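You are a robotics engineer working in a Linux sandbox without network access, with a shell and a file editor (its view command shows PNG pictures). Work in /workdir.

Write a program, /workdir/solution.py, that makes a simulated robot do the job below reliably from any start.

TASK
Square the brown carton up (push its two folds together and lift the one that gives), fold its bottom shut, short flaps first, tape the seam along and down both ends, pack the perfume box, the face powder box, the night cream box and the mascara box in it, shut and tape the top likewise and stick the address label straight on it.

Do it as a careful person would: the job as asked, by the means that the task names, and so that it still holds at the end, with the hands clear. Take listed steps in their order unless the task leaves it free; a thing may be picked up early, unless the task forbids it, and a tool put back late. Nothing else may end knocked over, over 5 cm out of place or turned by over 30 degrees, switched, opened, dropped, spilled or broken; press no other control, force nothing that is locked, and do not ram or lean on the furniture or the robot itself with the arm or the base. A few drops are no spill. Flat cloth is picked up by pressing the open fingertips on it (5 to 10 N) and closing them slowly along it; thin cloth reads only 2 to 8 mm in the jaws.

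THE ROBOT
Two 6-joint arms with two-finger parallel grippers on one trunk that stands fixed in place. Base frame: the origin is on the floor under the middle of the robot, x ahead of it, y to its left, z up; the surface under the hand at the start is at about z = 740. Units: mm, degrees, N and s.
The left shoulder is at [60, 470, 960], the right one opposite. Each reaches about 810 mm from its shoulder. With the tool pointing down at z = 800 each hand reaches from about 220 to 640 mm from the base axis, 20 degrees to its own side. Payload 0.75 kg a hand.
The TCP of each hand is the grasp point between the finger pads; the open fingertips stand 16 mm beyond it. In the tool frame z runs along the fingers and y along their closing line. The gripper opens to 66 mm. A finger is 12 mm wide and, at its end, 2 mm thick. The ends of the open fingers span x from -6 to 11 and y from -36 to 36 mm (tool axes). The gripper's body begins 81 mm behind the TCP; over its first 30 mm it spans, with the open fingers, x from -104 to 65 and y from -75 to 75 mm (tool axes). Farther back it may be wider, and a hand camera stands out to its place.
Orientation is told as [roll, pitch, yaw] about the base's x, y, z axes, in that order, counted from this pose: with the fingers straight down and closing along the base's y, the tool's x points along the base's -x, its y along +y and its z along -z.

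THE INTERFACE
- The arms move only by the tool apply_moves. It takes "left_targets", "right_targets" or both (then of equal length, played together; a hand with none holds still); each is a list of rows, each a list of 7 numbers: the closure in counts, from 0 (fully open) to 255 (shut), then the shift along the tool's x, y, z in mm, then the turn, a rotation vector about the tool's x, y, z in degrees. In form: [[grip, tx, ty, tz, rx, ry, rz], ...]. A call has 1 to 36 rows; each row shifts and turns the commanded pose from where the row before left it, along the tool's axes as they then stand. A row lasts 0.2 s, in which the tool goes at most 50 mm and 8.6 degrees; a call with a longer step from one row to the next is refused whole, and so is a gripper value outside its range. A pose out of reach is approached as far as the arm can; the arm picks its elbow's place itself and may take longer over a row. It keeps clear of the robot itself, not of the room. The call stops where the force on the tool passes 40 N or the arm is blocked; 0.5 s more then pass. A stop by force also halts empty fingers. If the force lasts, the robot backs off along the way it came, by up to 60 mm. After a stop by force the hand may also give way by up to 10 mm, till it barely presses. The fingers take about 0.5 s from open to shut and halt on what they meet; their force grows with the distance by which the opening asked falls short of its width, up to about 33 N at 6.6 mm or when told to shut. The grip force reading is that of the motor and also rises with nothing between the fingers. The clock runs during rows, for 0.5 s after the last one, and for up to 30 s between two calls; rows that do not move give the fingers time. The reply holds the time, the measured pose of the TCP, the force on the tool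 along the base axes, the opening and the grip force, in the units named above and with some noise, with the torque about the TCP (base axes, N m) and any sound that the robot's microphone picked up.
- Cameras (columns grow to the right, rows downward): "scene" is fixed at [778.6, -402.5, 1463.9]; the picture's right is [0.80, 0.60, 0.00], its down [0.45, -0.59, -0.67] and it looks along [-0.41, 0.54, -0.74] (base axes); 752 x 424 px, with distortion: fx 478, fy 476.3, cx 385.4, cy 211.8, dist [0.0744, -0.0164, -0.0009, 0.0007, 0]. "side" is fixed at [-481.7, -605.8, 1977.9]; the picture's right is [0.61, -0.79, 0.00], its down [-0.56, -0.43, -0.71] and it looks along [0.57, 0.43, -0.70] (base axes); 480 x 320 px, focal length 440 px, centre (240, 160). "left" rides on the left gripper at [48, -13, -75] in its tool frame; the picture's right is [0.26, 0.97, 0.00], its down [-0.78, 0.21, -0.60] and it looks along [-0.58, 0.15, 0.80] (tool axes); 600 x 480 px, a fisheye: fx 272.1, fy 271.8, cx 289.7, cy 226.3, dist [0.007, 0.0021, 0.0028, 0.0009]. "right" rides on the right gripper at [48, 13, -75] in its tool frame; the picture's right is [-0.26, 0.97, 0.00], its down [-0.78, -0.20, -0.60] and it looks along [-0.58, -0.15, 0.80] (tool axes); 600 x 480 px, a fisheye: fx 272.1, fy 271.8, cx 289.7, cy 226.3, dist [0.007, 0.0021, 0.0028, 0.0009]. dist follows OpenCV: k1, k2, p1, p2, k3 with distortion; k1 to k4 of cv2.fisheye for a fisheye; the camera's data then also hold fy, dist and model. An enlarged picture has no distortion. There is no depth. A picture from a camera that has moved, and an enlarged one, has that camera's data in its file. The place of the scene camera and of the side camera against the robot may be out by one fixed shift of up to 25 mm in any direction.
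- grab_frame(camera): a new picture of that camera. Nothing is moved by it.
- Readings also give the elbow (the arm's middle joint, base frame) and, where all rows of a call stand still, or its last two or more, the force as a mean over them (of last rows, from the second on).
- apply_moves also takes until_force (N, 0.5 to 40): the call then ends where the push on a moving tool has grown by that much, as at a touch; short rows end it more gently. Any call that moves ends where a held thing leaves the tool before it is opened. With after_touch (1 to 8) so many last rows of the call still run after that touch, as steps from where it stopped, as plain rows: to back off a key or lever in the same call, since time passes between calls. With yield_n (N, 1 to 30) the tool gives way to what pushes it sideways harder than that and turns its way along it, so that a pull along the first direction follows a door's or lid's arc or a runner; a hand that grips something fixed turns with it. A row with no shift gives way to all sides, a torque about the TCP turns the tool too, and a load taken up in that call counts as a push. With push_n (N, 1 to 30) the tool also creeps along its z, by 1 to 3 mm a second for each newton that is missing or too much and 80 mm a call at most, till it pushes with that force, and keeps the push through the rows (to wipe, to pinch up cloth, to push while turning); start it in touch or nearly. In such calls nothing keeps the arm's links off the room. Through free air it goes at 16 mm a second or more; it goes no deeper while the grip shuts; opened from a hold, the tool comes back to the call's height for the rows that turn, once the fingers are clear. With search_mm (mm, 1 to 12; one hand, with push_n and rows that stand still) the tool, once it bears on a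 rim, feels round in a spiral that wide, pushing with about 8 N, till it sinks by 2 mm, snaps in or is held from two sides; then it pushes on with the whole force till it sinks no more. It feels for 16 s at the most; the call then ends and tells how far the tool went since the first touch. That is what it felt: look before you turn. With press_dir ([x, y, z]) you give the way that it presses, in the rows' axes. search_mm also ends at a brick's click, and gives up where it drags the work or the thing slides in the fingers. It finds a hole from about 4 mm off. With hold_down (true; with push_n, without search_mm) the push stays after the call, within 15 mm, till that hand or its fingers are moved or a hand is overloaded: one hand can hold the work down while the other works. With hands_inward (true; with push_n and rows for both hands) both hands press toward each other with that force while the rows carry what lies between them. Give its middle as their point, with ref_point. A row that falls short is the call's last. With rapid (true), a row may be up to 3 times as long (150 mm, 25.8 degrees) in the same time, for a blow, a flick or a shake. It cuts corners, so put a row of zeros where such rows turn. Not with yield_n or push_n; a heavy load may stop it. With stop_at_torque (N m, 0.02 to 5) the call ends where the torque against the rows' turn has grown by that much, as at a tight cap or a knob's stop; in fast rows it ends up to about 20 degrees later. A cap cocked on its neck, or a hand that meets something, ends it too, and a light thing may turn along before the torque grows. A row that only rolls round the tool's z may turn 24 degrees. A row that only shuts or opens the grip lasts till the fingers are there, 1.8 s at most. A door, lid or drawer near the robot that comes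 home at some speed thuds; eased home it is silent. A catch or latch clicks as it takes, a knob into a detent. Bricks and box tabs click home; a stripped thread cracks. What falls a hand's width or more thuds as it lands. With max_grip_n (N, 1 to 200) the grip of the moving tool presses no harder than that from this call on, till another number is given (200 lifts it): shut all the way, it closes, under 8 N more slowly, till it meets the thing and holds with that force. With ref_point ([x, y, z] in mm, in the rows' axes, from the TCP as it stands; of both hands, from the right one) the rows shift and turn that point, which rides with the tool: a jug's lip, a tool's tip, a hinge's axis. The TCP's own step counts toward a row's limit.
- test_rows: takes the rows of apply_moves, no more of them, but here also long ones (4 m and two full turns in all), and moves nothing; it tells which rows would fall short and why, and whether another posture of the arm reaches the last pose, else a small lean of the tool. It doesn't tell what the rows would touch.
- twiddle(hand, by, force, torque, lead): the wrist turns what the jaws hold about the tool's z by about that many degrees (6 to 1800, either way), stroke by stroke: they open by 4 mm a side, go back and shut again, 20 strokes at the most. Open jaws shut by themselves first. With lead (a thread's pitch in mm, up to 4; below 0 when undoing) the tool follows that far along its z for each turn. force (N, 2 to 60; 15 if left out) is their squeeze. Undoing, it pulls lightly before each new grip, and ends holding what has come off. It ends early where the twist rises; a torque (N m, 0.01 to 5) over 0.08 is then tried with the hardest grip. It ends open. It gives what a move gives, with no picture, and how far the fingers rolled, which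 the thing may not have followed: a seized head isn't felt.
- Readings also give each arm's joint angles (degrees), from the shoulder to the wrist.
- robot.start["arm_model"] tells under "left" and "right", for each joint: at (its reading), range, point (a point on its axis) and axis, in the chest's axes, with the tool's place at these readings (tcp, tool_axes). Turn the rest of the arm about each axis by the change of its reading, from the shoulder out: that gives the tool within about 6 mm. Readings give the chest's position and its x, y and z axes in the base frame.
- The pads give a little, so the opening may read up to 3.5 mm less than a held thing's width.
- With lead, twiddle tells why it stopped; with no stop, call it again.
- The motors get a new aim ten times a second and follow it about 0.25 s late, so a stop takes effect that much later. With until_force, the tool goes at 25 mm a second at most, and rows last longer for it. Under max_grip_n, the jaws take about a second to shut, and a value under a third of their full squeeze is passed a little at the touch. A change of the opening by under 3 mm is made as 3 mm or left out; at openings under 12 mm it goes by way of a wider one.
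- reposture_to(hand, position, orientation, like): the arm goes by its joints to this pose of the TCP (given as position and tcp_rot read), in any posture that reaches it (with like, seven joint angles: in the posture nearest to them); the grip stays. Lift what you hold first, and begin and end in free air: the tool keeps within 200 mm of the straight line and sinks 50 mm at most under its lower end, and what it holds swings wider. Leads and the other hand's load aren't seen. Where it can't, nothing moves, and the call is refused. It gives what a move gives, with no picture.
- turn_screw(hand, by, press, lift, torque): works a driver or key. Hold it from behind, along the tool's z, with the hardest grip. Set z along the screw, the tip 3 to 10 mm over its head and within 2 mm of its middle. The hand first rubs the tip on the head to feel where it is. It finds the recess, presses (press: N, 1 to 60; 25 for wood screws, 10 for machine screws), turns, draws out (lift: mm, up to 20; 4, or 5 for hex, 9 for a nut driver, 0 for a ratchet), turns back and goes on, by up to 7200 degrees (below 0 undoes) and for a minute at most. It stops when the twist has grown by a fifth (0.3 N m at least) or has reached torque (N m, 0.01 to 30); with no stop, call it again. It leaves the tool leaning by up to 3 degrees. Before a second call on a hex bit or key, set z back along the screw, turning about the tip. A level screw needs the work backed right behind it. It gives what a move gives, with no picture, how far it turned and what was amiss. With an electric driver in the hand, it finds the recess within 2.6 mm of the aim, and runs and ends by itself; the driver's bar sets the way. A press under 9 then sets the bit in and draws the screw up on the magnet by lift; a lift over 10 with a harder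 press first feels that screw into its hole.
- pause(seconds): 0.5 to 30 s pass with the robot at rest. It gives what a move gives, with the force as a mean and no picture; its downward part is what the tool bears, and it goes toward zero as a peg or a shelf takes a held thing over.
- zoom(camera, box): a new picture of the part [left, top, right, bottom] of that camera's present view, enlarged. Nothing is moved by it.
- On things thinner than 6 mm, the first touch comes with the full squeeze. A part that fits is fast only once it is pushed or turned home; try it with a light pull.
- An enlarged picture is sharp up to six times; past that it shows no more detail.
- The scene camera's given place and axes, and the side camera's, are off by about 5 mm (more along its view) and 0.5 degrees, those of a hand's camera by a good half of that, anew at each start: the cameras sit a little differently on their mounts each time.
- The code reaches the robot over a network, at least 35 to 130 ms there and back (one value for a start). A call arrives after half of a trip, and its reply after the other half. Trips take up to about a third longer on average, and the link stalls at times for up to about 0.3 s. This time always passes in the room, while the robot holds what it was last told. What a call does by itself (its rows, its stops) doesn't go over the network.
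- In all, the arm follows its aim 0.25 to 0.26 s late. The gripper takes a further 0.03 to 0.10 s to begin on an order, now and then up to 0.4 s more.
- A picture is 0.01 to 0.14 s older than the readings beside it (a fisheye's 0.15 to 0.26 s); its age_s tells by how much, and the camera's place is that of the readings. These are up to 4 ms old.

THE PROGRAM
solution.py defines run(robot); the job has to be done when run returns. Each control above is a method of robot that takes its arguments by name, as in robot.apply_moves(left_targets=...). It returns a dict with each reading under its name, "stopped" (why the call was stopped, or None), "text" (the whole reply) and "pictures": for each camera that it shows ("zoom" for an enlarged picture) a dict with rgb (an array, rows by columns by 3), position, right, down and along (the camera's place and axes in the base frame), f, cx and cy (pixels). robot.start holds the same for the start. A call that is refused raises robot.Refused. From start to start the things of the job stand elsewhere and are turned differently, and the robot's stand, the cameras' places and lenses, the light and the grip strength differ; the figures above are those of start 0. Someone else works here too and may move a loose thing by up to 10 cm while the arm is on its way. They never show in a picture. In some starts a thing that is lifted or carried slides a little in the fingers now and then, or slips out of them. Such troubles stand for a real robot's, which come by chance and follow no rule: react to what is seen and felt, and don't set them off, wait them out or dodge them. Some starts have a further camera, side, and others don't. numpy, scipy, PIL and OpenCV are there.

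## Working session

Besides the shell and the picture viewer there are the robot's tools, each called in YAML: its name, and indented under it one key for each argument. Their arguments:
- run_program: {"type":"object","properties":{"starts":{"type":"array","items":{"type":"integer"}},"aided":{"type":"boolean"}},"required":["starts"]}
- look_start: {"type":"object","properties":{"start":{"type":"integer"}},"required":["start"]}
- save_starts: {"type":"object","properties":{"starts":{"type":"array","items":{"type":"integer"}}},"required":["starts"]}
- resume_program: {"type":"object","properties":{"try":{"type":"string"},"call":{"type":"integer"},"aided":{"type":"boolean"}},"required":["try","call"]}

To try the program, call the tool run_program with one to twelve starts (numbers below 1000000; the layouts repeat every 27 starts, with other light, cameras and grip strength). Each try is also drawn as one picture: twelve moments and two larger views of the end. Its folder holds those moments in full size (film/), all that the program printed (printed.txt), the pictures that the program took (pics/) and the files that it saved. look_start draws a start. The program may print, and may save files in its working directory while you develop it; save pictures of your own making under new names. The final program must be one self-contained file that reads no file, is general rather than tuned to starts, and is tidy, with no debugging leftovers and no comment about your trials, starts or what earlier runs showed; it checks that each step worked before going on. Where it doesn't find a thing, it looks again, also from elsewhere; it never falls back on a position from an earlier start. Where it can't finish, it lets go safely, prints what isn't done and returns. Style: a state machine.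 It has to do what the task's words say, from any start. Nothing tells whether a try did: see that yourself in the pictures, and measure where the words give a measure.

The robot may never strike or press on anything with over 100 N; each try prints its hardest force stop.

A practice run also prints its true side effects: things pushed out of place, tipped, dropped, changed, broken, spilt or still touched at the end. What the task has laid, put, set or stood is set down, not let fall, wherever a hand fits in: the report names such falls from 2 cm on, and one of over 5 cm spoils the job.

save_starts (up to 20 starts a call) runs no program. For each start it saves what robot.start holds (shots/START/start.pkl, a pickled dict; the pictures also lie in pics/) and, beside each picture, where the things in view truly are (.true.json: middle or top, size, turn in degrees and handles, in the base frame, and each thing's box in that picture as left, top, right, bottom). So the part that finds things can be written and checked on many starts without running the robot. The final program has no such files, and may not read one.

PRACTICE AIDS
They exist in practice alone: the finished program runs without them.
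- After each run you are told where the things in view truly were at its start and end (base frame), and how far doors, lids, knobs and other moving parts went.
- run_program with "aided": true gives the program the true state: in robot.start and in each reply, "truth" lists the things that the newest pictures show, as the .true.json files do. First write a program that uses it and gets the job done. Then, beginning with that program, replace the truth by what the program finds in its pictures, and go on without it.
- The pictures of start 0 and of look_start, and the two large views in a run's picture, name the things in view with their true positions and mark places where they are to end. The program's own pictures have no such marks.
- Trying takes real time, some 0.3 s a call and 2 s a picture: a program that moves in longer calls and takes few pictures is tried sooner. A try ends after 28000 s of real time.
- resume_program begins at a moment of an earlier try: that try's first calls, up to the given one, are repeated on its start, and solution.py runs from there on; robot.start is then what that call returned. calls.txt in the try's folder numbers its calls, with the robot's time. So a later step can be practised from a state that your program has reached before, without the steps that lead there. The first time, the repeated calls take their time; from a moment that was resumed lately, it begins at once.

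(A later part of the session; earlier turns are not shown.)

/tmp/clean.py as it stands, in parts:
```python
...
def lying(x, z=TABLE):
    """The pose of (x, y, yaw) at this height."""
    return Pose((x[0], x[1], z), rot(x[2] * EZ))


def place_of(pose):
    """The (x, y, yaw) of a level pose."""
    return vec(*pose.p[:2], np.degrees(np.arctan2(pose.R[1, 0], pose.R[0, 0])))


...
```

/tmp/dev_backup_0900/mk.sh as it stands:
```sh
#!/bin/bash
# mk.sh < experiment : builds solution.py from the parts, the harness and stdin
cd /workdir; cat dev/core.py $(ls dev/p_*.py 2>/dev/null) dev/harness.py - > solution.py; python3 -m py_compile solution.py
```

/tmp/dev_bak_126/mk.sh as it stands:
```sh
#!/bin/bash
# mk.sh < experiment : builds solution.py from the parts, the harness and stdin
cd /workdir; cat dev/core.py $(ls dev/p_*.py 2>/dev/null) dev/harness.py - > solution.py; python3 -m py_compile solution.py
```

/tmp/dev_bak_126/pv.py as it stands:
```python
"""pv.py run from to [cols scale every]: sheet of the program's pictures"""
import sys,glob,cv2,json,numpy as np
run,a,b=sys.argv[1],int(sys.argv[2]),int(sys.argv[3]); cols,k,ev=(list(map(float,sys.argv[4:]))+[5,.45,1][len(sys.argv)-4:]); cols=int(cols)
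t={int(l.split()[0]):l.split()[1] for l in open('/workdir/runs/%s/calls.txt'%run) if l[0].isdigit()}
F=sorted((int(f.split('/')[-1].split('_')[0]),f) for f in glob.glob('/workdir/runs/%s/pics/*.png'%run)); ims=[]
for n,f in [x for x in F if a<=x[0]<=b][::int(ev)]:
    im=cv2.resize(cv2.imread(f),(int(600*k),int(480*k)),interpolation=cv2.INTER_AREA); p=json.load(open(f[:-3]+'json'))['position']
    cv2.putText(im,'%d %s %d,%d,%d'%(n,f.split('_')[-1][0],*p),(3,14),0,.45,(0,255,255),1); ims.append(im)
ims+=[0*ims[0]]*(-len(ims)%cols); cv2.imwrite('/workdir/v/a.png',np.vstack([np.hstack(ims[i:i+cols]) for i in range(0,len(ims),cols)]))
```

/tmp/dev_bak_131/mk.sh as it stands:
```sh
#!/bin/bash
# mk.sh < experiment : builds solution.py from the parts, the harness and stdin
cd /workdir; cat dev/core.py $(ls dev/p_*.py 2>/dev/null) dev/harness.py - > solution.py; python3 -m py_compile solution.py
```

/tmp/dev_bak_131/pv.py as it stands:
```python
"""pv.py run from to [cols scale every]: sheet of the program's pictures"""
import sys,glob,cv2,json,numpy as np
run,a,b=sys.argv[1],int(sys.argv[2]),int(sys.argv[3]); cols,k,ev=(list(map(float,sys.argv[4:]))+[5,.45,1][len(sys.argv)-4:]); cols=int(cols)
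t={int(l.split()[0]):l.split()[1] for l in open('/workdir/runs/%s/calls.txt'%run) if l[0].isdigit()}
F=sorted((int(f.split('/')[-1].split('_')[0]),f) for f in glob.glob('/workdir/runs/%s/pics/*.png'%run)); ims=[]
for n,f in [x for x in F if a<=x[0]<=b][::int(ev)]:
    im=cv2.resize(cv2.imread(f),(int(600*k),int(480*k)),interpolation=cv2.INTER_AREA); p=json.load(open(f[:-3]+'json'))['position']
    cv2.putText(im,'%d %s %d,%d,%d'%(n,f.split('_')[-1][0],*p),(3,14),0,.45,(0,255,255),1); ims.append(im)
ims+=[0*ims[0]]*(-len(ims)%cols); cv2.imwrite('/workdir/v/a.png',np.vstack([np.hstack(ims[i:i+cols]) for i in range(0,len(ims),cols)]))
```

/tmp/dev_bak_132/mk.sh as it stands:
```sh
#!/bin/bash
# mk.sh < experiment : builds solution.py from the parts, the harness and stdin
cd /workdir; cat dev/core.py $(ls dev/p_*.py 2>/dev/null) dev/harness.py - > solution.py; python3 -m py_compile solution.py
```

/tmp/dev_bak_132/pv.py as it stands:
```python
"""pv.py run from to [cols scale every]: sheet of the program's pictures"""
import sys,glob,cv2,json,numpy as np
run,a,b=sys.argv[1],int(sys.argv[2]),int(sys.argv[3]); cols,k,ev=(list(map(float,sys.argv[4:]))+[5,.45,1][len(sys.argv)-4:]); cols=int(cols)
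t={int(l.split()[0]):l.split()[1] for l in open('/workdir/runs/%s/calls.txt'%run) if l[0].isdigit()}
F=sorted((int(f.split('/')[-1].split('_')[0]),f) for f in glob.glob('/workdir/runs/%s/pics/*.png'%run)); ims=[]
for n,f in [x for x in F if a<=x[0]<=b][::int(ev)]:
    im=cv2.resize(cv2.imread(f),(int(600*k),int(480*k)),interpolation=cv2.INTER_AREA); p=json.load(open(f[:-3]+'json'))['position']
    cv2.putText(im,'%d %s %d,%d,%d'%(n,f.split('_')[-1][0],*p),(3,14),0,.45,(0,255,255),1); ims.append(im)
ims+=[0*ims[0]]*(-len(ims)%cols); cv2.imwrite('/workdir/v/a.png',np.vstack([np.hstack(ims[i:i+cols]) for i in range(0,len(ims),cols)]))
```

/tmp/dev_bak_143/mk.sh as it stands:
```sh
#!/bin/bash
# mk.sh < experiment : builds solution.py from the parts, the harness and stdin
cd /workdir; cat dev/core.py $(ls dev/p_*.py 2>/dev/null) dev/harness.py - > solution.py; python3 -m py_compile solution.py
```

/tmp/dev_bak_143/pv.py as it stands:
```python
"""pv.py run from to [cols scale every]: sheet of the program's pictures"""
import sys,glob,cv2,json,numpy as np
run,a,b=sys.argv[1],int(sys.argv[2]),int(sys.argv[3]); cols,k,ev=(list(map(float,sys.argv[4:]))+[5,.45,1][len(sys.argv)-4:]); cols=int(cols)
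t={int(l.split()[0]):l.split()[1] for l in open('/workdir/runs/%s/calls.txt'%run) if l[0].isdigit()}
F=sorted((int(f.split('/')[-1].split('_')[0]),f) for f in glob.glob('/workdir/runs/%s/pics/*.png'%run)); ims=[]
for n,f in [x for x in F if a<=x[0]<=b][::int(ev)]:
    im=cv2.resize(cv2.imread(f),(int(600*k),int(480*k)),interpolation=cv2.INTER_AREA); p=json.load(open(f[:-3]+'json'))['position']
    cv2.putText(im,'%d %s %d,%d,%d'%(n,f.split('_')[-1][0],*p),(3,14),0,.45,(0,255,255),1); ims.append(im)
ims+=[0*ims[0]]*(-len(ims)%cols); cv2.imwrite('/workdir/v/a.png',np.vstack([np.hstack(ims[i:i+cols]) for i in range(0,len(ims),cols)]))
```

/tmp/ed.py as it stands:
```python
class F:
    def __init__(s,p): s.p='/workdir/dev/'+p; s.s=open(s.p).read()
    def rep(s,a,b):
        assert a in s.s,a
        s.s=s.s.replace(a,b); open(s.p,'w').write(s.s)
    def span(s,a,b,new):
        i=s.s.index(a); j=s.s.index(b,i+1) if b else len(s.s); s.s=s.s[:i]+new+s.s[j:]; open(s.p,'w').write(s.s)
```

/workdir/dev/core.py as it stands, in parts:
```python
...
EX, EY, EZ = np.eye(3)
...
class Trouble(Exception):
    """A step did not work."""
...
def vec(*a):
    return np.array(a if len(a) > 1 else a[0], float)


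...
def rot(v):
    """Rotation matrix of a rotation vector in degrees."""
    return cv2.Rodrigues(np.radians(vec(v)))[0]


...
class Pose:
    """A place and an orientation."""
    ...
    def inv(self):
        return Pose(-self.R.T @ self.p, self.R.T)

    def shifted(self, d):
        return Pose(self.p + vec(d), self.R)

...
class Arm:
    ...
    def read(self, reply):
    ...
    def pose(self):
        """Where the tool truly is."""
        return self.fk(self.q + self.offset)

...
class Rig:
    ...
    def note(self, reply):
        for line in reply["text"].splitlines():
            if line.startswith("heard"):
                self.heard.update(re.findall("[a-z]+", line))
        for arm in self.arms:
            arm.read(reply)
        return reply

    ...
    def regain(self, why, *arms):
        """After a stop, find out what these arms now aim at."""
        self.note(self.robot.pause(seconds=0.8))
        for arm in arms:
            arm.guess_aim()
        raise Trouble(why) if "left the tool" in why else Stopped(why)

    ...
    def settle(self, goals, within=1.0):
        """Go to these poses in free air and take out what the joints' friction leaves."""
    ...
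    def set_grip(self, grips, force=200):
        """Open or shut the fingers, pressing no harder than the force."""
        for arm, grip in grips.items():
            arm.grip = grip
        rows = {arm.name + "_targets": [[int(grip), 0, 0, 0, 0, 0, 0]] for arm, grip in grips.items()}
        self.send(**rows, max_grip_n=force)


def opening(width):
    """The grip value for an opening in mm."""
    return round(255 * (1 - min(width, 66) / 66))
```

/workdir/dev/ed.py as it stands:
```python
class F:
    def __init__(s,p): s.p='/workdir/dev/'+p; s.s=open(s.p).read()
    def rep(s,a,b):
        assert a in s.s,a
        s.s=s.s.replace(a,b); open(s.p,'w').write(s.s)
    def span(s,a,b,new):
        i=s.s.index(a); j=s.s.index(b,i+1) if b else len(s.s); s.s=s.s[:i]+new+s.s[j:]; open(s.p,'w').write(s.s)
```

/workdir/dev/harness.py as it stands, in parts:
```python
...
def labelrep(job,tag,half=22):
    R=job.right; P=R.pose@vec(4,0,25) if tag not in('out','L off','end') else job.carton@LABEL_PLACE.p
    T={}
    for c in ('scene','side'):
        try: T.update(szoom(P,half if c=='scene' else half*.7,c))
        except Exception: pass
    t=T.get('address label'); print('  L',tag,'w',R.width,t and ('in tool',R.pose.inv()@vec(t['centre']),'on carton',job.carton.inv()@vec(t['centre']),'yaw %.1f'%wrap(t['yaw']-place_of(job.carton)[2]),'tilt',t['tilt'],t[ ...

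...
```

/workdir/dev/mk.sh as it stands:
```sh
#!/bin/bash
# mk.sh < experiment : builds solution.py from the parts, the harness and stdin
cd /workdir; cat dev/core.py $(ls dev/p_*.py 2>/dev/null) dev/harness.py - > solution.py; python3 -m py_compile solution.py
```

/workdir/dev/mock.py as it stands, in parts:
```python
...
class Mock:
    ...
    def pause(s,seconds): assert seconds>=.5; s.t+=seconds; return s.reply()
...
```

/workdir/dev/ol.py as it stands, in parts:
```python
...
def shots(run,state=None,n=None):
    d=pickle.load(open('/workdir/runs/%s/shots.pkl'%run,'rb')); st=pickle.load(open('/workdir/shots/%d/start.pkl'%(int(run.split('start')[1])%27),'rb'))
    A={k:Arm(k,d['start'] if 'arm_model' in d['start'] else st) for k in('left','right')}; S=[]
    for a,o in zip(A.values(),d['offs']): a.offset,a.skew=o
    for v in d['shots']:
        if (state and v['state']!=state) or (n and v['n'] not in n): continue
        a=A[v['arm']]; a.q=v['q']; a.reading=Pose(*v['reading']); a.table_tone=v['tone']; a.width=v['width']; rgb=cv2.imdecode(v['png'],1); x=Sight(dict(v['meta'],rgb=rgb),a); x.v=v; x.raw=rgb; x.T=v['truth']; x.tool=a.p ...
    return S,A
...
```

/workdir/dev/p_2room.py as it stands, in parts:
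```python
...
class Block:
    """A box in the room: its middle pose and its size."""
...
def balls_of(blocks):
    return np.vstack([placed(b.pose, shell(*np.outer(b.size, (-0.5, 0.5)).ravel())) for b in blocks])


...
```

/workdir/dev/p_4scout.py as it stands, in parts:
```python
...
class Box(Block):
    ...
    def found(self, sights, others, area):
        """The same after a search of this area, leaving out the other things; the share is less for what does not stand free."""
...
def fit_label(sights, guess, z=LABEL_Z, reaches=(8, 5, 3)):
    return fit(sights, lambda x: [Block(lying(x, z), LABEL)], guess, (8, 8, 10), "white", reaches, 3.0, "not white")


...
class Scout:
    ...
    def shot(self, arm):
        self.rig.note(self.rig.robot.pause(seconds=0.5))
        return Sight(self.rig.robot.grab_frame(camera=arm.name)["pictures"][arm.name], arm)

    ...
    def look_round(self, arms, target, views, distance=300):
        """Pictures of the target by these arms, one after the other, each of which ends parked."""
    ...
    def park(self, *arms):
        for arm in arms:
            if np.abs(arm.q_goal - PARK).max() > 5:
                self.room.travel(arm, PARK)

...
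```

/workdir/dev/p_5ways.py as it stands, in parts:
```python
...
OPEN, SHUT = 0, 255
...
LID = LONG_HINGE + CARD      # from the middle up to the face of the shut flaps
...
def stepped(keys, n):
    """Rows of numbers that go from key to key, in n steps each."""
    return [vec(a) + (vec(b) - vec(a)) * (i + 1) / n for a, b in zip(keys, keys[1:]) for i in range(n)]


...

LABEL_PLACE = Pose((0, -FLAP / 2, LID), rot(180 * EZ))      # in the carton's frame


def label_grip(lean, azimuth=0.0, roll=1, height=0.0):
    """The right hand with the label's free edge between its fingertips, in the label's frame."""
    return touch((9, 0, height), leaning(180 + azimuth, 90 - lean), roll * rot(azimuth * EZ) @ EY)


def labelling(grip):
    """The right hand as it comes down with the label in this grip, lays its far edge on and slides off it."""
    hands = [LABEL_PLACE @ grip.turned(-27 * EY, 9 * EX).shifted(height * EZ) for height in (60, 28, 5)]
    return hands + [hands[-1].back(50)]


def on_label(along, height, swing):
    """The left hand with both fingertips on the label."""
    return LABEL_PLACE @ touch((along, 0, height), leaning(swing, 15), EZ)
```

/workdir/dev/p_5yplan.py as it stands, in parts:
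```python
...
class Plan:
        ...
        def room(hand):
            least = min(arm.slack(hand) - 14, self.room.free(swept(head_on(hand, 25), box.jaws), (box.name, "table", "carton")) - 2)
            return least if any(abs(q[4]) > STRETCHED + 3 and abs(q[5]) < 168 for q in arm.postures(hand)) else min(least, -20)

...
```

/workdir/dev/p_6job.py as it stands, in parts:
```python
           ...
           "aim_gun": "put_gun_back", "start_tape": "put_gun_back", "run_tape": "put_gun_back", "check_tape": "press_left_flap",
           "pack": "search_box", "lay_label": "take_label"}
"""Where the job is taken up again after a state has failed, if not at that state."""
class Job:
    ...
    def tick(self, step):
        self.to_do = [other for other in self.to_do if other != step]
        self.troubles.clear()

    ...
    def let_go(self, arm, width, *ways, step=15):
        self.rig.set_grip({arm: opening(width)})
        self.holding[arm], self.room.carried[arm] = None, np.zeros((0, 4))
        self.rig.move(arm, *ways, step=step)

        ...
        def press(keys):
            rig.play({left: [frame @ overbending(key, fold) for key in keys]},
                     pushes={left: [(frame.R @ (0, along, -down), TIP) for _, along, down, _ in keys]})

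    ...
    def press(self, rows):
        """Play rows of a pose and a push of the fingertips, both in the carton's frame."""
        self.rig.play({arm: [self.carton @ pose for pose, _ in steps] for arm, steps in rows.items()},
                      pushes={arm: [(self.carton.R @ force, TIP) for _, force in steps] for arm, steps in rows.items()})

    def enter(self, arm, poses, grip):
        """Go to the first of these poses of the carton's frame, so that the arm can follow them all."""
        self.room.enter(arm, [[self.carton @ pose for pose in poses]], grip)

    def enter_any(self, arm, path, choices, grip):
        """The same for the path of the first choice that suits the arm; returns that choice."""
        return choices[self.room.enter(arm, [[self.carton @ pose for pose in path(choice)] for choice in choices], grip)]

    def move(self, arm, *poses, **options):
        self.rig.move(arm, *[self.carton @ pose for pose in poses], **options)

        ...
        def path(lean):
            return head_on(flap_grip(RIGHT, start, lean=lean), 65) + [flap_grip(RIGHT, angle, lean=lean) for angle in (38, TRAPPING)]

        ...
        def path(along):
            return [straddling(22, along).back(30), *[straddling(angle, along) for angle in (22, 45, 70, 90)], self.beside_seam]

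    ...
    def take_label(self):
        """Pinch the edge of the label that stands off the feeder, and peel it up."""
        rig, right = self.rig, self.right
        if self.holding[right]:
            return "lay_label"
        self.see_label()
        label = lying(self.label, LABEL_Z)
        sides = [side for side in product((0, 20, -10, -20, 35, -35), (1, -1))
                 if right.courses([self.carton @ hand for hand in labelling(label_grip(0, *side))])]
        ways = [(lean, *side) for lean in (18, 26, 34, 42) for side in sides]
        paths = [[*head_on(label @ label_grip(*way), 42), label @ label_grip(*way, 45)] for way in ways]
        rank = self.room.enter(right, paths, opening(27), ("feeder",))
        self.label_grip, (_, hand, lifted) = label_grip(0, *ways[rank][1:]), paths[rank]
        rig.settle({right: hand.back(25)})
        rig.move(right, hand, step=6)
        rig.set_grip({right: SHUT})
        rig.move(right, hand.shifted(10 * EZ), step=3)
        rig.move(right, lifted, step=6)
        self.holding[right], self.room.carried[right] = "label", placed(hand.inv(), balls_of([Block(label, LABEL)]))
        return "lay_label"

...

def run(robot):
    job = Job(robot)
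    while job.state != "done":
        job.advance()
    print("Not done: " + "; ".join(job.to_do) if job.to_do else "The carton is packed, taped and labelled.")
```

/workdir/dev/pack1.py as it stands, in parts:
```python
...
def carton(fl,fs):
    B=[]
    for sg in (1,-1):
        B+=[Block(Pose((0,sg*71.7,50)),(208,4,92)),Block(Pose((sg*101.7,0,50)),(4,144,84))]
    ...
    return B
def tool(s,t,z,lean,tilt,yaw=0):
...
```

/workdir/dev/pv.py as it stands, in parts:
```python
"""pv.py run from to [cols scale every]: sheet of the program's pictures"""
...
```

resume_program:
  try: "144_start224"
  call: 165
  aided: true

```text
start 224: the program ran to its end; ended at 304 s after 4 calls; force stops 0; side effects: none; picture: runs/146_start224/film.png
truly, at the start (base frame, mm): perfume box middle [293.0, 273.0, 757.0], turned -163.0 degrees; brown carton inside top [366.0, 128.0, 813.0], turned -95.0 degrees; face powder box middle [308.0, -225.0, 752.0], turned 93.0 degrees; night cream box middle [589.0, 179.0, 758.0], turned -162.0 degrees; mascara box middle [408.0, -177.0, 751.0], turned -21.0 degrees; address label middle [506.0, -186.0, 815.0], turned -92.0 degrees; brown carton left bottom flap middle [331.0, 162.0, 748.0], turned to 0.0 degrees (shut 90.0, open 0.0); brown carton left wall middle [408.0, 155.0, 748.0], turned to 2.0 degrees (shut 90.0, open 0.0); brown carton front bottom flap middle [324.0, 132.0, 742.0], turned to 0.0 degrees (shut 90.0, open 0.0); brown carton left top flap middle [485.0, 147.0, 748.0], turned to 0.0 degrees (shut 90.0, open 0.0); brown carton back bottom flap middle [311.0, -7.0, 751.0], turned to 0.0 degrees (shut 90.0, open 0.0); brown carton right bottom flap middle [312.0, -37.0, 744.0], turned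 to -0.0 degrees (shut 90.0, open 0.0); brown carton front top flap middle [486.0, 117.0, 742.0], turned to 0.0 degrees (shut 90.0, open 0.0); brown carton back wall middle [392.0, -15.0, 751.0], turned to 178.0 degrees (shut 90.0, open 0.0); brown carton right wall middle [389.0, -45.0, 744.0], turned to 2.0 degrees (shut 90.0, open 0.0); red tape gun middle [478.0, 416.0, 769.0], turned 4.0 degrees
truly, at the end (base frame, mm): perfume box middle [322.0, 470.0, 757.0], turned -91.0 degrees; brown carton inside top [366.0, 128.0, 813.0], turned -95.0 degrees; face powder box middle [308.0, -225.0, 752.0], turned 93.0 degrees; night cream box middle [275.0, 348.0, 758.0], turned -39.0 degrees; mascara box middle [517.0, 547.0, 751.0], turned 98.0 degrees; address label middle [506.0, -186.0, 815.0], turned -92.0 degrees; purple sponge pack middle [305.0, -410.0, 785.0], turned -90.0 degrees; pink sponge pack middle [405.0, -410.0, 785.0], turned -90.0 degrees; brown carton back bottom flap middle [311.0, -7.0, 751.0], turned to 0.0 degrees (shut 90.0, open 0.0); brown carton back wall middle [392.0, -15.0, 751.0], turned to 178.0 degrees (shut 90.0, open 0.0); brown carton right top flap middle [466.0, -52.0, 744.0], turned to -0.0 degrees (shut 90.0, open 0.0); brown carton back top flap middle [473.0, -22.0, 751.0], turned to 0.0 degrees (shut 90.0, open 0.0); label feeder middle [569.0, -188.0, 777.0], turned -92.0 degrees; orange sponge pack middle [505.0, -410.0, 785.0], turned -90.0 degrees; brown carton front bottom flap middle [324.0, 132.0, 742.0], turned to 0.0 degrees (shut 90.0, open 0.0); red tape gun middle [478.0, 416.0, 769.0], turned 4.0 degrees
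truly, parts that move: brown carton left bottom flap turns from 90 (shut) to 0 (open) degrees: 0 at the start, 0 to 0 on the way, 0 at the end; brown carton left wall turns from 90 (shut) to 0 (open) degrees: 2 at the start, 2 to 2 on the way, 2 at the end; brown carton front bottom flap turns from 90 (shut) to 0 (open) degrees: 0 at the start, 0 to 0 on the way, 0 at the end; brown carton left top flap turns from 90 (shut) to 0 (open) degrees: 0 at the start, 0 to 0 on the way, 0 at the end; brown carton back bottom flap turns from 90 (shut) to 0 (open) degrees: 0 at the start, 0 to 0 on the way, 0 at the end; brown carton right bottom flap turns from 90 (shut) to 0 (open) degrees: -0 at the start, -0 to -0 on the way, -0 at the end; brown carton front top flap turns from 90 (shut) to 0 (open) degrees: 0 at the start, 0 to 0 on the way, -0 at the end; brown carton back wall turns from 90 (shut) to 0 (open) degrees: 178 at the start, 178 to 178 on the way, 178 at the end
start ('right_position', [307.6, -217.7, 816.2]) ('right_contact_force', [1.5, 1.7, 0.0]) ('right_width', 38.0) ('right_grasp_force', 0.0)
stopped in row 4 (right hand): the held thing left the tool; the commanded pose is now the measured one []
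pause ('right_position', [306.5, -217.7, 816.0]) ('right_contact_force', [0.7, 1.4, -0.1]) ('right_width', 17.0) ('right_grasp_force', 0.1)
pause ('right_position', [307.0, -217.5, 816.3]) ('right_contact_force', [2.3, 1.5, 0.5]) ('right_width', 0.0) ('right_grasp_force', 7.9)
pause ('right_position', [307.0, -217.5, 816.3]) ('right_contact_force', [1.5, 0.9, -0.4]) ('right_width', 0.0) ('right_grasp_force', 8.4)
{'name': 'face powder box', 'centre': [308.0, -225.0, 752.0], 'size': [54.0, 54.0, 24.0], 'yaw': 93.0, 'tilt': 0, 'foot_top_z': [740.0, 764.0]}
```

```bash
cd /workdir; python3 - <<'E'
import sys; sys.path.insert(0,'/workdir/dev')
from ed import F
c=F('core.py')
c.rep('''        """After a stop, find out what these arms now aim at."""
        self.note(self.robot.pause(seconds=0.8))''','''        """After a stop, let fingers that have lost their hold shut, and find out what these arms now aim at."""
        self.note(self.robot.pause(seconds=2.5))''')
f=F('p_6job.py')
f.rep('''"pack": "search_box", "lay_label": "take_label"}''','''"pack": "search_box", "lay_label": "take_label", "pin_label": "take_label", "check_label": "take_label"}''')
f.span('''        rig.set_grip({right: SHUT})
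        rig.move(right, hand.shifted(10 * EZ), step=3)''','''def run(robot)''','''        self.hold_label()
        rig.move(right, hand.shifted(10 * EZ), step=3)
        rig.move(right, lifted, step=6)
        return "lay_label"

    def hold_label(self):
        self.rig.set_grip({self.right: SHUT})
        self.holding[self.right], self.room.carried[self.right] = "label", balls_of([Block(self.label_grip.inv(), LABEL)])

    def lay_label(self):
        """See how the label sits in the fingers, and lay its far edge on the lid."""
        rig, left, right = self.rig, self.left, self.right
        hands = labelling(self.label_grip)
        self.scout.park(left)
        self.enter(right, hands, None)
        rig.settle({right: self.carton @ hands[1]})
        held = right.pose @ self.label_grip.inv()
        sights = self.scout.look_round([left], held.p, ((20, 60), (25, 120)), 220)
        x, share, _ = fit(sights, lambda x: [Block(held @ Pose(x[:3], rot(x[3:])), LABEL)], np.zeros(6), (4, 4, 2, 2, 8, 10),
                          "white", (12, 6, 3), 3.0, "not white")
        print("   label in hand", x, round(share, 2))  # DEV
        if share < 0.3:
            self.holding[right] = None
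            raise Trouble("the label is not in the hand")
        self.labelling = labelling(lying(x[[0, 1, 5]], 0).inv() @ self.label_grip)
        rig.settle({right: self.carton @ self.labelling[1]})
        self.move(right, self.labelling[2], step=3)
        return "pin_label"

    def pin_label(self):
        """Pin the label down with the left hand, till that is seen to be well on it, and slide the right one out."""
        left = self.left
        self.swing = self.enter_any(left, lambda swing: [on_label(PIN, height, swing) for height in (60, 0)], (0, 15, 30, 45), opening(36))
        self.steering = np.zeros(3)
        for _ in range(3):
            self.dab(PIN, 36)
            sight, beneath = self.scout.shot(left), left.pose @ on_label(PIN, 0, self.swing).inv() @ LABEL_PLACE
            place, share, _ = max((fit_label([sight], place_of(beneath @ Pose(shift * EX)), beneath.p[2] + 3, (16, 10, 6, 3))
                                   for shift in (0, 10, -10)), key=lambda found: found[1])
            miss = vec(*(place[:2] - beneath.p[:2]), 0) * (share > 0.65)
            self.steering += self.carton.R.T @ miss
            print("   pinned", self.carton.R.T @ miss, round(share, 2))  # DEV
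            if np.linalg.norm(miss) < 4:
                break
        self.let_go(self.right, 6, self.carton @ self.labelling[3], step=4)
        return "press_label"

    def dab(self, along, width):
        """Press the label on with both left fingertips, this far apart."""
        left, hand = self.left, on_label(along, 0, self.swing).shifted(self.steering)
        self.rig.move(left, left.goal.shifted(max(self.carton.p[2] + LID + 28 - left.goal.p[2], 0) * EZ), step=5)
        self.rig.set_grip({left: opening(width)})
        self.rig.settle({left: self.carton @ hand.shifted(12 * EZ)}, 1.5)
        self.press({left: [(hand.shifted(up * EZ), -newtons * EZ) for up, newtons in stepped([(12, 0), (0, 0), (0, 10)], 4)]})

    def press_label(self):
        for along, width in ((2, 36), (14, 36), (-12, 14), (3, 14), (16, 14)):
            self.dab(along, width)
        self.move(self.left, on_label(along, 50, self.swing), step=10)
        return "check_label"

    def check_label(self):
        """See whether the label lies straight; if it is not on the lid at all, it has stayed on the right finger."""
        goal = self.carton @ LABEL_PLACE
        self.scout.park(self.right)
        sights = self.scout.look_round([self.left], goal.p, ((15, 60), (20, 130)), 220)
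        place, share, _ = fit_label(sights, place_of(goal), goal.p[2], (14, 7, 3))
        print("   label on lid", place - place_of(goal), round(share, 2)); labelrep(self, "end")  # DEV
        if share < 0.3:
            self.hold_label()
            raise Trouble("the label is not on the lid")
        if share > 0.6 and abs(place[2] - place_of(goal)[2]) < 6:
            self.tick("stick the label straight on it")
        return "finish"


''')
w=F('p_5ways.py')
w.rep('''rot(180 * EZ))      # in the carton's frame
''','''rot(180 * EZ))      # in the carton's frame
PIN = -9.0      # where along its x the label is pinned down while the right hand lets go of it
''')
E
grep -n "def balls_of" -A12 dev/p_2room.py; grep -n "def placed" -A4 dev/p_2room.py;  grep -n "def enter" -A32 dev/p_2room.py; sed -n 453,470p dev/p_6job.py
```

```text
53:def balls_of(blocks):
54-    return np.vstack([placed(b.pose, shell(*np.outer(b.size, (-0.5, 0.5)).ravel())) for b in blocks])
55-
56-
57-def swept(poses, width=0.0):
58-    """Balls of the hand at all these poses."""
59-    hand = np.vstack([PALM, fingers(width)])
60-    return np.vstack([placed(pose, hand) for pose in poses])
61-
62-
63-def thinned(balls, pitch=12.0):
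64-    return balls[np.unique(np.round(balls / pitch), axis=0, return_index=True)[1]]
65-
49:def placed(pose, balls):
50-    return np.c_[pose @ balls[:, :3], balls[:, 3]]
51-
52-
53-def balls_of(blocks):
189:    def enter(self, arm, paths, grip, but=("carton", "table")):
190-        """Go to the beginning of the best of these paths; returns its number."""
191-        rank, qs, room = self.choose(arm, paths, None if grip is None else 66 * (1 - grip / 255), but)
192-        print("   enter", arm.name, rank, qs[0].round(), qs[-1].round(), round(room))  # DEV
193-        if room < -self.leeway:
194-            raise Trouble("no room for the %s hand" % arm.name)
195-        self.travel(arm, qs[0], grip)
196-        return rank
        return sights

    def press(self, rows):
        """Play rows of a pose and a push of the fingertips, both in the carton's frame."""
        self.rig.play({arm: [self.carton @ pose for pose, _ in steps] for arm, steps in rows.items()},
                      pushes={arm: [(self.carton.R @ force, TIP) for _, force in steps] for arm, steps in rows.items()})

    def enter(self, arm, poses, grip):
        """Go to the first of these poses of the carton's frame, so that the arm can follow them all."""
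        self.room.enter(arm, [[self.carton @ pose for pose in poses]], grip)

    def enter_any(self, arm, path, choices, grip):
        """The same for the path of the first choice that suits the arm; returns that choice."""
        return choices[self.room.enter(arm, [[self.carton @ pose for pose in path(choice)] for choice in choices], grip)]

    def move(self, arm, *poses, **options):
        self.rig.move(arm, *[self.carton @ pose for pose in poses], **options)
```

```bash
cd /workdir; grep "== take_label\|== lay_label" runs/143_start197/printed.txt; (echo "END='done'"; cat dev/std.txt; cat <<'E'
_dab=Job.dab; _pin=Job.pin_label; CNT=[0]
def pin(self):
    CNT[0]+=1
    if CNT[0]==1:
        left=self.left
        self.swing = self.enter_any(left, lambda swing: [on_label(PIN, height, swing) for height in (60, 0)], (0, 15, 30, 45), opening(36))
        self.steering=vec(20,0,0); _dab(self,PIN,36); self.let_go(self.right, 6, self.carton @ self.labelling[3], step=4); self.steering*=0
        labelrep(self,'slid')
        return 'press_label'
    self.carton=self.carton@Pose((8,0,0)); self.labelling=[Pose((-8,0,0))@p for p in self.labelling]
    return _pin(self)
Job.pin_label=pin
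E
) | dev/mk.sh
```

```text
== take_label (call 1135, 1972 s)
== lay_label (call 1153, 2001 s)
```

resume_program:
  try: "143_start197"
  call: 1135
  aided: true

```text
start 197: the program ran to its end; ended at 2237 s after 184 calls; force stops 0; side effects: none; picture: runs/147_start197/film.png
truly, at the start (base frame, mm): perfume box middle [293.0, 273.0, 757.0], turned -163.0 degrees; brown carton inside top [366.0, 128.0, 813.0], turned -95.0 degrees; face powder box middle [308.0, -225.0, 752.0], turned 93.0 degrees; night cream box middle [589.0, 179.0, 758.0], turned -162.0 degrees; mascara box middle [408.0, -177.0, 751.0], turned -21.0 degrees; address label middle [506.0, -186.0, 815.0], turned -92.0 degrees; brown carton right bottom flap middle [312.0, -37.0, 744.0], turned to -0.0 degrees (shut 90.0, open 0.0); brown carton left bottom flap middle [331.0, 162.0, 748.0], turned to 0.0 degrees (shut 90.0, open 0.0); brown carton left wall middle [408.0, 155.0, 748.0], turned to 2.0 degrees (shut 90.0, open 0.0); brown carton right wall middle [389.0, -45.0, 744.0], turned to 2.0 degrees (shut 90.0, open 0.0); brown carton back bottom flap middle [311.0, -7.0, 751.0], turned to 0.0 degrees (shut 90.0, open 0.0); brown carton back wall middle [392.0, -15.0, 751.0], turned to 178.0 degrees (shut 90.0, open 0.0); brown carton front bottom flap middle [324.0, 132.0, 742.0], turned to 0.0 degrees (shut 90.0, open 0.0); brown carton left top flap middle [485.0, 147.0, 748.0], turned to 0.0 degrees (shut 90.0, open 0.0); brown carton right top flap middle [466.0, -52.0, 744.0], turned to -0.0 degrees (shut 90.0, open 0.0); brown carton back top flap middle [473.0, -22.0, 751.0], turned to 0.0 degrees (shut 90.0, open 0.0)
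truly, at the end (base frame, mm): brown carton middle [364.0, 166.0, 787.0], turned 22.0 degrees; address label middle [406.0, 65.0, 835.0], turned -64.0 degrees; pink sponge pack middle [405.0, -410.0, 785.0], turned -90.0 degrees; purple sponge pack middle [305.0, -410.0, 785.0], turned -90.0 degrees; orange sponge pack middle [505.0, -410.0, 785.0], turned -90.0 degrees; red tape gun middle [486.0, 413.0, 769.0], turned 7.0 degrees; hook rack sign middle [345.0, -625.0, 766.0], turned -90.0 degrees; hook rack base middle [465.0, -625.0, 751.0], turned -90.0 degrees; notched bar middle [280.0, -625.0, 749.0], turned -90.0 degrees
truly, parts that move: brown carton right bottom flap turns from 90 (shut) to 0 (open) degrees: -0 at the start, -0.8 to 96 on the way, 89.7 at the end; brown carton left bottom flap turns from 90 (shut) to 0 (open) degrees: 0 at the start, 0 to 93.9 on the way, 89.7 at the end; brown carton left wall turns from 90 (shut) to 0 (open) degrees: 2 at the start, 2 to 135 on the way, 89.2 at the end; brown carton right wall turns from 90 (shut) to 0 (open) degrees: 2 at the start, 2 to 135 on the way, 89.2 at the end; brown carton back bottom flap turns from 90 (shut) to 0 (open) degrees: 0 at the start, -1.9 to 90.3 on the way, 90 at the end; brown carton back wall turns from 90 (shut) to 0 (open) degrees: 178 at the start, 45 to 178 on the way, 90.8 at the end; brown carton front bottom flap turns from 90 (shut) to 0 (open) degrees: 0 at the start, -1.5 to 90.3 on the way, 90 at the end; brown carton left top flap turns from 90 (shut) to 0 (open) degrees: 0 at the start, -0.4 to 93.7 on the way, 89.8 at the end
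  pinned [0. 0. 0.] 0.53
== press_label (call 1277, 2173 s)
== check_label (call 1302, 2206 s)
   label on lid [-8.6 -6.2  3.7] 0.99
  L end w 6.1 ('in tool', array([ 65.9, 535.7, 282.9]), 'on carton', array([-10.6, -33. ,  47.6]), 'yaw -86.0', 'tilt', 0, [60.0, 40.0, 0.0], [835.0, 836.0]) dev [-3.  1.  0.] [ 0.6  0.3 -3.2]
== finish (call 1318, 2236 s)
== end at done (call 1319, 2237 s) 0 to do
---------------------------------------------------------------------------------------------------------------------------------------------------------------------------------------------------------------------------------------------------------------------------------------------------------------------------------------------------------------------------------------------------------------------------------------------------------------------------------------------------------------------------------------------------------------------------------------------------------------------------------------------------------------------------------------------------------------------------------------------------------------------------------------------------------------------------------------------------------------------------------------------------------------------------------------------------------------------------------------------------------------------------------------------------------------------------------------------------------------------------------------------------------------------------------------------------------------------------------------------------------------------------------------------------------------------------------------------------------------------------------------------------------------------------------------------------------------------------------------------------------------------------------------------------------------------------------------------------------------------------------------------------------------------------------------------------------------------------------------------------------------------------------------------------------------------------------------------------------------------------------------------------------------------------------------------------------------------------------------------------------------------------------------------------------------------------------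---------------------------------------------------------------------------------------------------
```

```bash
cd /workdir; grep -v "^---" runs/147_start197/printed.txt | cut -c1-220; rm -f runs/147_start197/snap_*; ls runs/147_start197/pics | grep png | sort -n | tail -22 | tr '\n' ' '; sed -n 160,175p dev/harness.py | cut -c1-200
```

```text
restored (np.float64(0.6156202626273943), '/workdir/runs/143_start197/snap_1135.key', 1135, 1972.0)
== take_label (call 1135, 1972 s)
   label [-1.6 -0.1  0.8] 0.93
   enter right 0 [  57.   36.  119. -111.   61.   66.] [  51.   33.  115. -112.   56.   59.] 33
== lay_label (call 1156, 2004 s)
   enter right 0 [ 71.  39.  83. -84.  42.  19.] [ 75.  39.  92. -90.  45.  31.] 39
   label in hand [ 0.1 -0.6 -0.7  0.1 -0.6 -1. ] 0.9
== pin_label (call 1172, 2028 s)
   enter left 0 [43. 48. 45. 14. 94. 65.] [43. 50. 52. 14. 85. 63.] 166
  L slid w 6.1 ('in tool', array([-0.3,  4.4, 23.9]), 'on carton', array([-47.4, -34.4,  70.6]), 'yaw -90.0', 'tilt', 28, [60.0, 40.0, 0.0], [849.0, 868.0]) dev [ 2. -2.  0.] [ 1.8  5.2 -3.4]
== press_label (call 1185, 2046 s)
== check_label (call 1211, 2079 s)
   label on lid [0. 0. 0.] 0.0
  L end w 6.1 ('in tool', array([ 0.5,  6. , 26.7]), 'on carton', array([-221.2, -515.3,  313.6]), 'yaw 158.0', 'tilt', 90, [60.0, 40.0, 0.0], [1073.0, 1130.0]) dev [-2. -0. -1.] [4.2 0.5 2.6]
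check_label: the label is not on the lid
  T  [0. 0. 0.] hd 0.0 up 1.00 
== back_off (call 1230, 2110 s)
== take_label (call 1231, 2112 s)
== lay_label (call 1232, 2113 s)
   enter right 0 [ 71.  39.  83. -84.  42.  19.] [ 75.  39.  92. -90.  45.  31.] 39
   label in hand [ 0.1  0.8 -1.1  0.5 -0.7 -0.3] 0.9
== pin_label (call 1256, 2146 s)
   enter left 0 [42. 49. 43. 14. 95. 64.] [42. 51. 50. 14. 86. 62.] 161
   pinned [-10.7  -2.6   0. ] 0.78
   pinned [0. 0. 0.] 0.53
== press_label (call 1277, 2173 s)
== check_label (call 1302, 2206 s)
   label on lid [-8.6 -6.2  3.7] 0.99
  L end w 6.1 ('in tool', array([ 65.9, 535.7, 282.9]), 'on carton', array([-10.6, -33. ,  47.6]), 'yaw -86.0', 'tilt', 0, [60.0, 40.0, 0.0], [835.0, 836.0]) dev [-3.  1.  0.] [ 0.6  0.3 -3.2]
== finish (call 1318, 2236 s)
== end at done (call 1319, 2237 s) 0 to do
1205_right.png 1208_right.png 1231_left.png 1234_left.png 1250_zoom.png 1251_zoom.png 1288_left.png 1291_left.png 1293_zoom.png 1294_zoom.png 1297_scene.png 1298_side.png 1314_left.png 1317_left.png 1334_left.png 1342_left.png 1380_left.png 1383_left.png 1385_zoom.png 1386_zoom.png         print('== end at %s (call %d, %.0f s)'%(JOB.state,DEV.n,DEV.t),len(JOB.to_do),'to do')
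    except Exception: print(''.join(l for l in traceback.format_exc().splitlines(1) if '^' not in l and '~~' not in l)[-600:],'call',DEV.n)
    pickle.dump(dict(shots=DEV.shots,start={k:v for k,v in robot.start.items() if k!='pictures'},offs=[(a.offset,a.skew) for a in JOB.rig.arms]),open('shots.pkl','wb')); print('-'*2100)
def chop(every=4,zoom=0,upto=99):
    """report inside Job.press"""
    press=Job.press
    def p(self,rows):
        n=max(map(len,rows.values()))
        for k,i in enumerate(range(0,n,every)):
            if k>=upto: raise KeyError
            press(self,{a:r[min(i,len(r)-1):i+every] for a,r in rows.items()}); report(self,'row %d'%(i+every),zoom)
    Job.press=p
def trueroller(job,T):
    t=T.get('red tape gun')
    if not t or not t.get('handles'): return None
    h,c=job.carton.inv()@vec([t['handles'][0],t['centre']]); d=c-h; a=np.degrees(np.arctan2(-d[2],-d[0]))
```

```bash
cd /workdir; python3 dev/pv.py 147_start197 1334 1380 3 1.0 1
```

```text
(no output)
```

View /workdir/v/a.png

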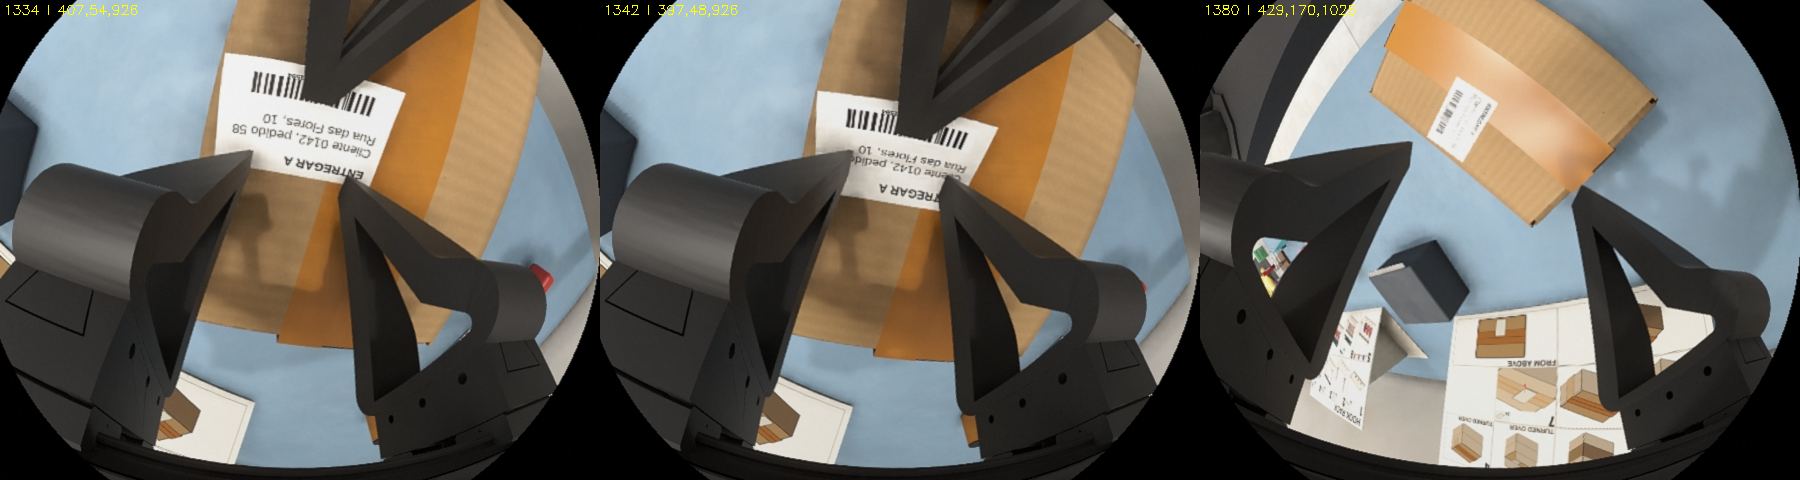

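```bash
cd /workdir; cat dev/ol.py | head -30; cat > /tmp/lab2.py <<'E'
exec(open('/workdir/dev/ol.py').read())
S=shots('147_start197')
print(len(S))
for s in S[-6:]:
    for z in (835,838,841):
        p,sh,_=max((fit_label([s],(408+d,66,202),z,(16,10,6,3)) for d in (0,8,-8)),key=lambda f:f[1]); print(s.pose.p,z,p,round(sh,2))
E
python3 /tmp/lab2.py
```

```text
"""offline: exec this, then S,A=shots('073_start12')"""
import pickle,sys,glob,time,json
exec(open('/workdir/dev/core.py').read())
for f in sorted(glob.glob('/workdir/dev/p_*.py')): exec(open(f).read())
np.set_printoptions(precision=1,suppress=True,linewidth=200)
def shots(run,state=None,n=None):
    d=pickle.load(open('/workdir/runs/%s/shots.pkl'%run,'rb')); st=pickle.load(open('/workdir/shots/%d/start.pkl'%(int(run.split('start')[1])%27),'rb'))
    A={k:Arm(k,d['start'] if 'arm_model' in d['start'] else st) for k in('left','right')}; S=[]
    for a,o in zip(A.values(),d['offs']): a.offset,a.skew=o
    for v in d['shots']:
        if (state and v['state']!=state) or (n and v['n'] not in n): continue
        a=A[v['arm']]; a.q=v['q']; a.reading=Pose(*v['reading']); a.table_tone=v['tone']; a.width=v['width']; rgb=cv2.imdecode(v['png'],1); x=Sight(dict(v['meta'],rgb=rgb),a); x.v=v; x.raw=rgb; x.T=v['truth']; x.tool=a.pose; S.append(x)
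    return S,A
def alltruth(S):
    T={}
    for s in S: T.update(s.T)
    return T
def overlay(s,blocks,m=None,k=1.5):
    im=cv2.resize(s.raw[...,::-1],None,fx=k,fy=k,interpolation=cv2.INTER_CUBIC); a,b,t,_=s.rim(blocks,3); c=corners(blocks)
    for p in s.project(c[a]+t*(c[b]-c[a])): cv2.circle(im,tuple(np.int32((p+.5)*k-.5)),1,(255,255,0),-1)
    if m is not None:
        for p in m.pixels: cv2.circle(im,tuple(np.int32((p+.5)*k-.5)),1,(0,255,0),-1)
    cv2.putText(im,str(s.v['n']),(3,14),0,.5,(0,255,255),1)
    return im
def ortho(v,F,u0,u1,v0,v1,S=3,step=20):
    u,w=np.meshgrid(np.arange(u0*S,u1*S)/S,np.arange(v1*S,v0*S,-1)/S)
    im=v.pick(v.raw,v.project(F@np.stack([u,w,0*u],-1)))[...,::-1].copy()
    for a in range(u0,u1,step): cv2.line(im,((a-u0)*S,0),((a-u0)*S,9999),(255,255,0),1); cv2.putText(im,str(a),((a-u0)*S,14),0,.35,(255,255,255))
    for a in range(v0,v1,step): cv2.line(im,(0,(v1-a)*S),(9999,(v1-a)*S),(255,255,0),1); cv2.putText(im,str(a),(4,(v1-a)*S),0,.35,(255,255,255))
    return im
2Traceback (most recent call last):
  File "/tmp/lab2.py", line 6, in <module>
    p,sh,_=max((fit_label([s],(408+d,66,202),z,(16,10,6,3)) for d in (0,8,-8)),key=lambda f:f[1]); print(s.pose.p,z,p,round(sh,2))
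           ~~~^^^^^^^^^^^^^^^^^^^^^^^^^^^^^^^^^^^^^^^^^^^^^^^^^^^^^^^^^^^^^^^^^^^^^^^^^^^^^^^^^^^
  File "/tmp/lab2.py", line 6, in <genexpr>
    p,sh,_=max((fit_label([s],(408+d,66,202),z,(16,10,6,3)) for d in (0,8,-8)),key=lambda f:f[1]); print(s.pose.p,z,p,round(sh,2))
                ~~~~~~~~~^^^^^^^^^^^^^^^^^^^^^^^^^^^^^^^^^^
  File "<string>", line 171, in fit_label
  File "<string>", line 139, in fit
  File "<string>", line 88, in __init__
AttributeError: 'list' object has no attribute 'rim'
```

```bash
cd /workdir; cat > /tmp/lab2.py <<'E'
exec(open('/workdir/dev/ol.py').read())
S,A=shots('147_start197')
for s in S:
    t=s.T.get('address label'); print(s.v['n'],s.v['state'],t and (t['centre'],t['yaw'],t['tilt']))
    if s.v['state']=='pin_label':
      for z in (835,838,841):
        p,sh,_=max((fit_label([s],(408+d,66,202),z,(16,10,6,3)) for d in (0,8,-8)),key=lambda f:f[1]); print('   ',s.tool@TIP,s.tool.R[:,1]*100,z,p,round(sh,2))
E
python3 /tmp/lab2.py; grep -h "L end" runs/1[234]*/printed.txt | sed 's/.*on carton//' | cut -c1-60 | tr '\n' ' '
```

```text
1138 take_label ([506.0, -186.0, 815.0], -92.0, 0)
1141 take_label ([506.0, -186.0, 815.0], -92.0, 0)
1164 lay_label ([405.0, 70.0, 860.0], -69.0, 29)
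1167 lay_label ([406.0, 69.0, 860.0], -69.0, 29)
1220 check_label ([384.0, -464.0, 1101.0], -180.0, 90)
1223 check_label ([384.0, -464.0, 1101.0], -180.0, 90)
1246 lay_label ([405.0, 66.0, 858.0], -69.0, 29)
1249 lay_label ([406.0, 66.0, 858.0], -67.0, 29)
1266 pin_label ([408.0, 65.0, 842.0], -64.0, 18)
    [425.7  70.  836.8] [-37.4  92.7  -0.7] 835 [408.4  59.8 204.9] 0.65
    [425.7  70.  836.8] [-37.4  92.7  -0.7] 838 [408.2  60.2 205.5] 0.73
    [425.7  70.  836.8] [-37.4  92.7  -0.7] 841 [408.6  60.3 205.7] 0.77
1274 pin_label ([408.0, 65.0, 842.0], -64.0, 31)
    [415.1  64.5 837.5] [-37.6  92.7   0.1] 835 [410.   59.6 206.6] 0.55
    [415.1  64.5 837.5] [-37.6  92.7   0.1] 838 [409.7  61.  206.1] 0.47
    [415.1  64.5 837.5] [-37.6  92.7   0.1] 841 [410.1  61.2 206. ] 0.53
1311 check_label ([406.0, 65.0, 835.0], -64.0, 0)
1314 check_label ([406.0, 65.0, 835.0], -64.0, 0)
', array([  4.5, -35.7,  47.6]), 'yaw -88.6', 'tilt', 0, [60 ', array([ -2.6, -35.5,  47.6]), 'yaw -89.2', 'tilt', 0, [60 ', array([ -0.2, -38.7,  47.6]), 'yaw -91.6', 'tilt', 0, [60 ', array([ -2.1, -35.9,  47.6]), 'yaw -89.7', 'tilt', 0, [60 ', array([ -3.4, -38.1,  47.6]), 'yaw -89.6', 'tilt', 0, [60 ', array([  3.4, -36.1,  47.6]), 'yaw -92.0', 'tilt', 0, [60 ', array([ -4. , -33.1,  47.6]), 'yaw -88.7', 'tilt', 0, [60 ', array([ -0.3, -30.5,  47.6]), 'yaw -84.5', 'tilt', 0, [60 ', array([ -0.3, -30.5,  47.6]), 'yaw -84.5', 'tilt', 0, [60 ', array([ -0.3, -30.5,  47.6]), 'yaw -84.5', 'tilt', 0, [60 ', array([ -0.3, -30.5,  47.6]), 'yaw -84.5', 'tilt', 0, [60 ', array([ -1.5, -30. ,  47.6]), 'yaw -87.0', 'tilt', 0, [60 ', array([ -1.9, -30. ,  47.6]), 'yaw -87.4', 'tilt', 0, [60 ', array([  3.2, -38.9,  47.6]), 'yaw -90.6', 'tilt', 0, [60 ', array([ -3.6, -33.9,  47.6]), 'yaw -89.6', 'tilt',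 0, [60 ', array([  0.8, -34.3,  47.6]), 'yaw -90.0', 'tilt', 0, [60 ', array([ -2.4, -32.3,  47.6]), 'yaw -89.3', 'tilt', 0, [60 ', array([ -1.6, -30. ,  47.6]), 'yaw -88.3', 'tilt', 0, [60 ', array([ -4.7, -35.3,  47.6]), 'yaw -89.3', 'tilt', 0, [60 ', array([  0.1, -38.9,  47.6]), 'yaw -89.9', 'tilt', 0, [60 ', array([ -0.8, -32.1,  47.6]), 'yaw -90.1', 'tilt', 0, [60 ', array([  1.4, -31.6,  47.6]), 'yaw -90.4', 'tilt', 0, [60 ', array([ -9.2, -36.6,  47.6]), 'yaw -89.9', 'tilt', 0, [60 ', array([ -3.9, -32.1,  47.6]), 'yaw -88.6', 'tilt', 0, [60 ', array([  3.8, -36.2,  47.6]), 'yaw -88.7', 'tilt', 0, [60 ', array([  2.3, -38.4,  47.6]), 'yaw -89.2', 'tilt', 0, [60 ', array([ -5.2, -32.5,  47.6]), 'yaw -89.6', 'tilt', 0, [60 ', array([ -1.2, -29.2,  47.6]), 'yaw -89.8', 'tilt', 0, [60 ', array([ -3.8, -35.5,  47.6]), 'yaw -90.0', 'tilt', 0, [60 ', array([  5. , -36.2,  47.6]), 'yaw -90.3', 'tilt', 0, [60 ', array([  2. , -32.3,  47.6]), 'yaw -90.8', 'tilt', 0, [60 ', array([ -0.6, -34. ,  47.6]), 'yaw -88.5', 'tilt', 0, [60 ', array([  4.1, -36.5,  47.6]), 'yaw -90.9', 'tilt', 0, [60 ', array([ -3.1, -26.5,  47.6]), 'yaw -88.8', 'tilt', 0, [60 ', array([  0.3, -32.7,  47.6]), 'yaw -88.8', 'tilt', 0, [60 ', array([ -6.2, -33.1,  47.6]), 'yaw -88.1', 'tilt', 0, [60 ', array([ -2. , -34.2,  47.6]), 'yaw -90.1', 'tilt', 0, [60 ', array([  1.9, -33.5,  47.6]), 'yaw -90.1', 'tilt', 0, [60 ', array([ -3.9, -34.7,  47.6]), 'yaw -89.4', 'tilt', 0, [60 ', array([ -0.6, -30.6,  47.6]), 'yaw -90.0', 'tilt', 0, [60 ', array([ -1. , -39.7,  47.6]), 'yaw -89.2', 'tilt', 0, [60 ', array([  1.3, -37.7,  47.6]), 'yaw -90.5', 'tilt', 0, [60 ', array([ -2.1, -36.4,  47.6]), 'yaw -89.7', 'tilt', 0, [60 ', array([ -4.9, -36.3,  47.6]), 'yaw -88.8', 'tilt', 0, [60 ', array([ -3.6, -34.6,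  47.6]), 'yaw -88.1', 'tilt', 0, [60 ', array([  2.1, -33.5,  47.6]), 'yaw -89.3', 'tilt', 0, [60 ', array([-221.2, -515.3,  313.6]), 'yaw 158.0', 'tilt', 90, ', array([-10.6, -33. ,  47.6]), 'yaw -86.0', 'tilt', 0, [60 
```

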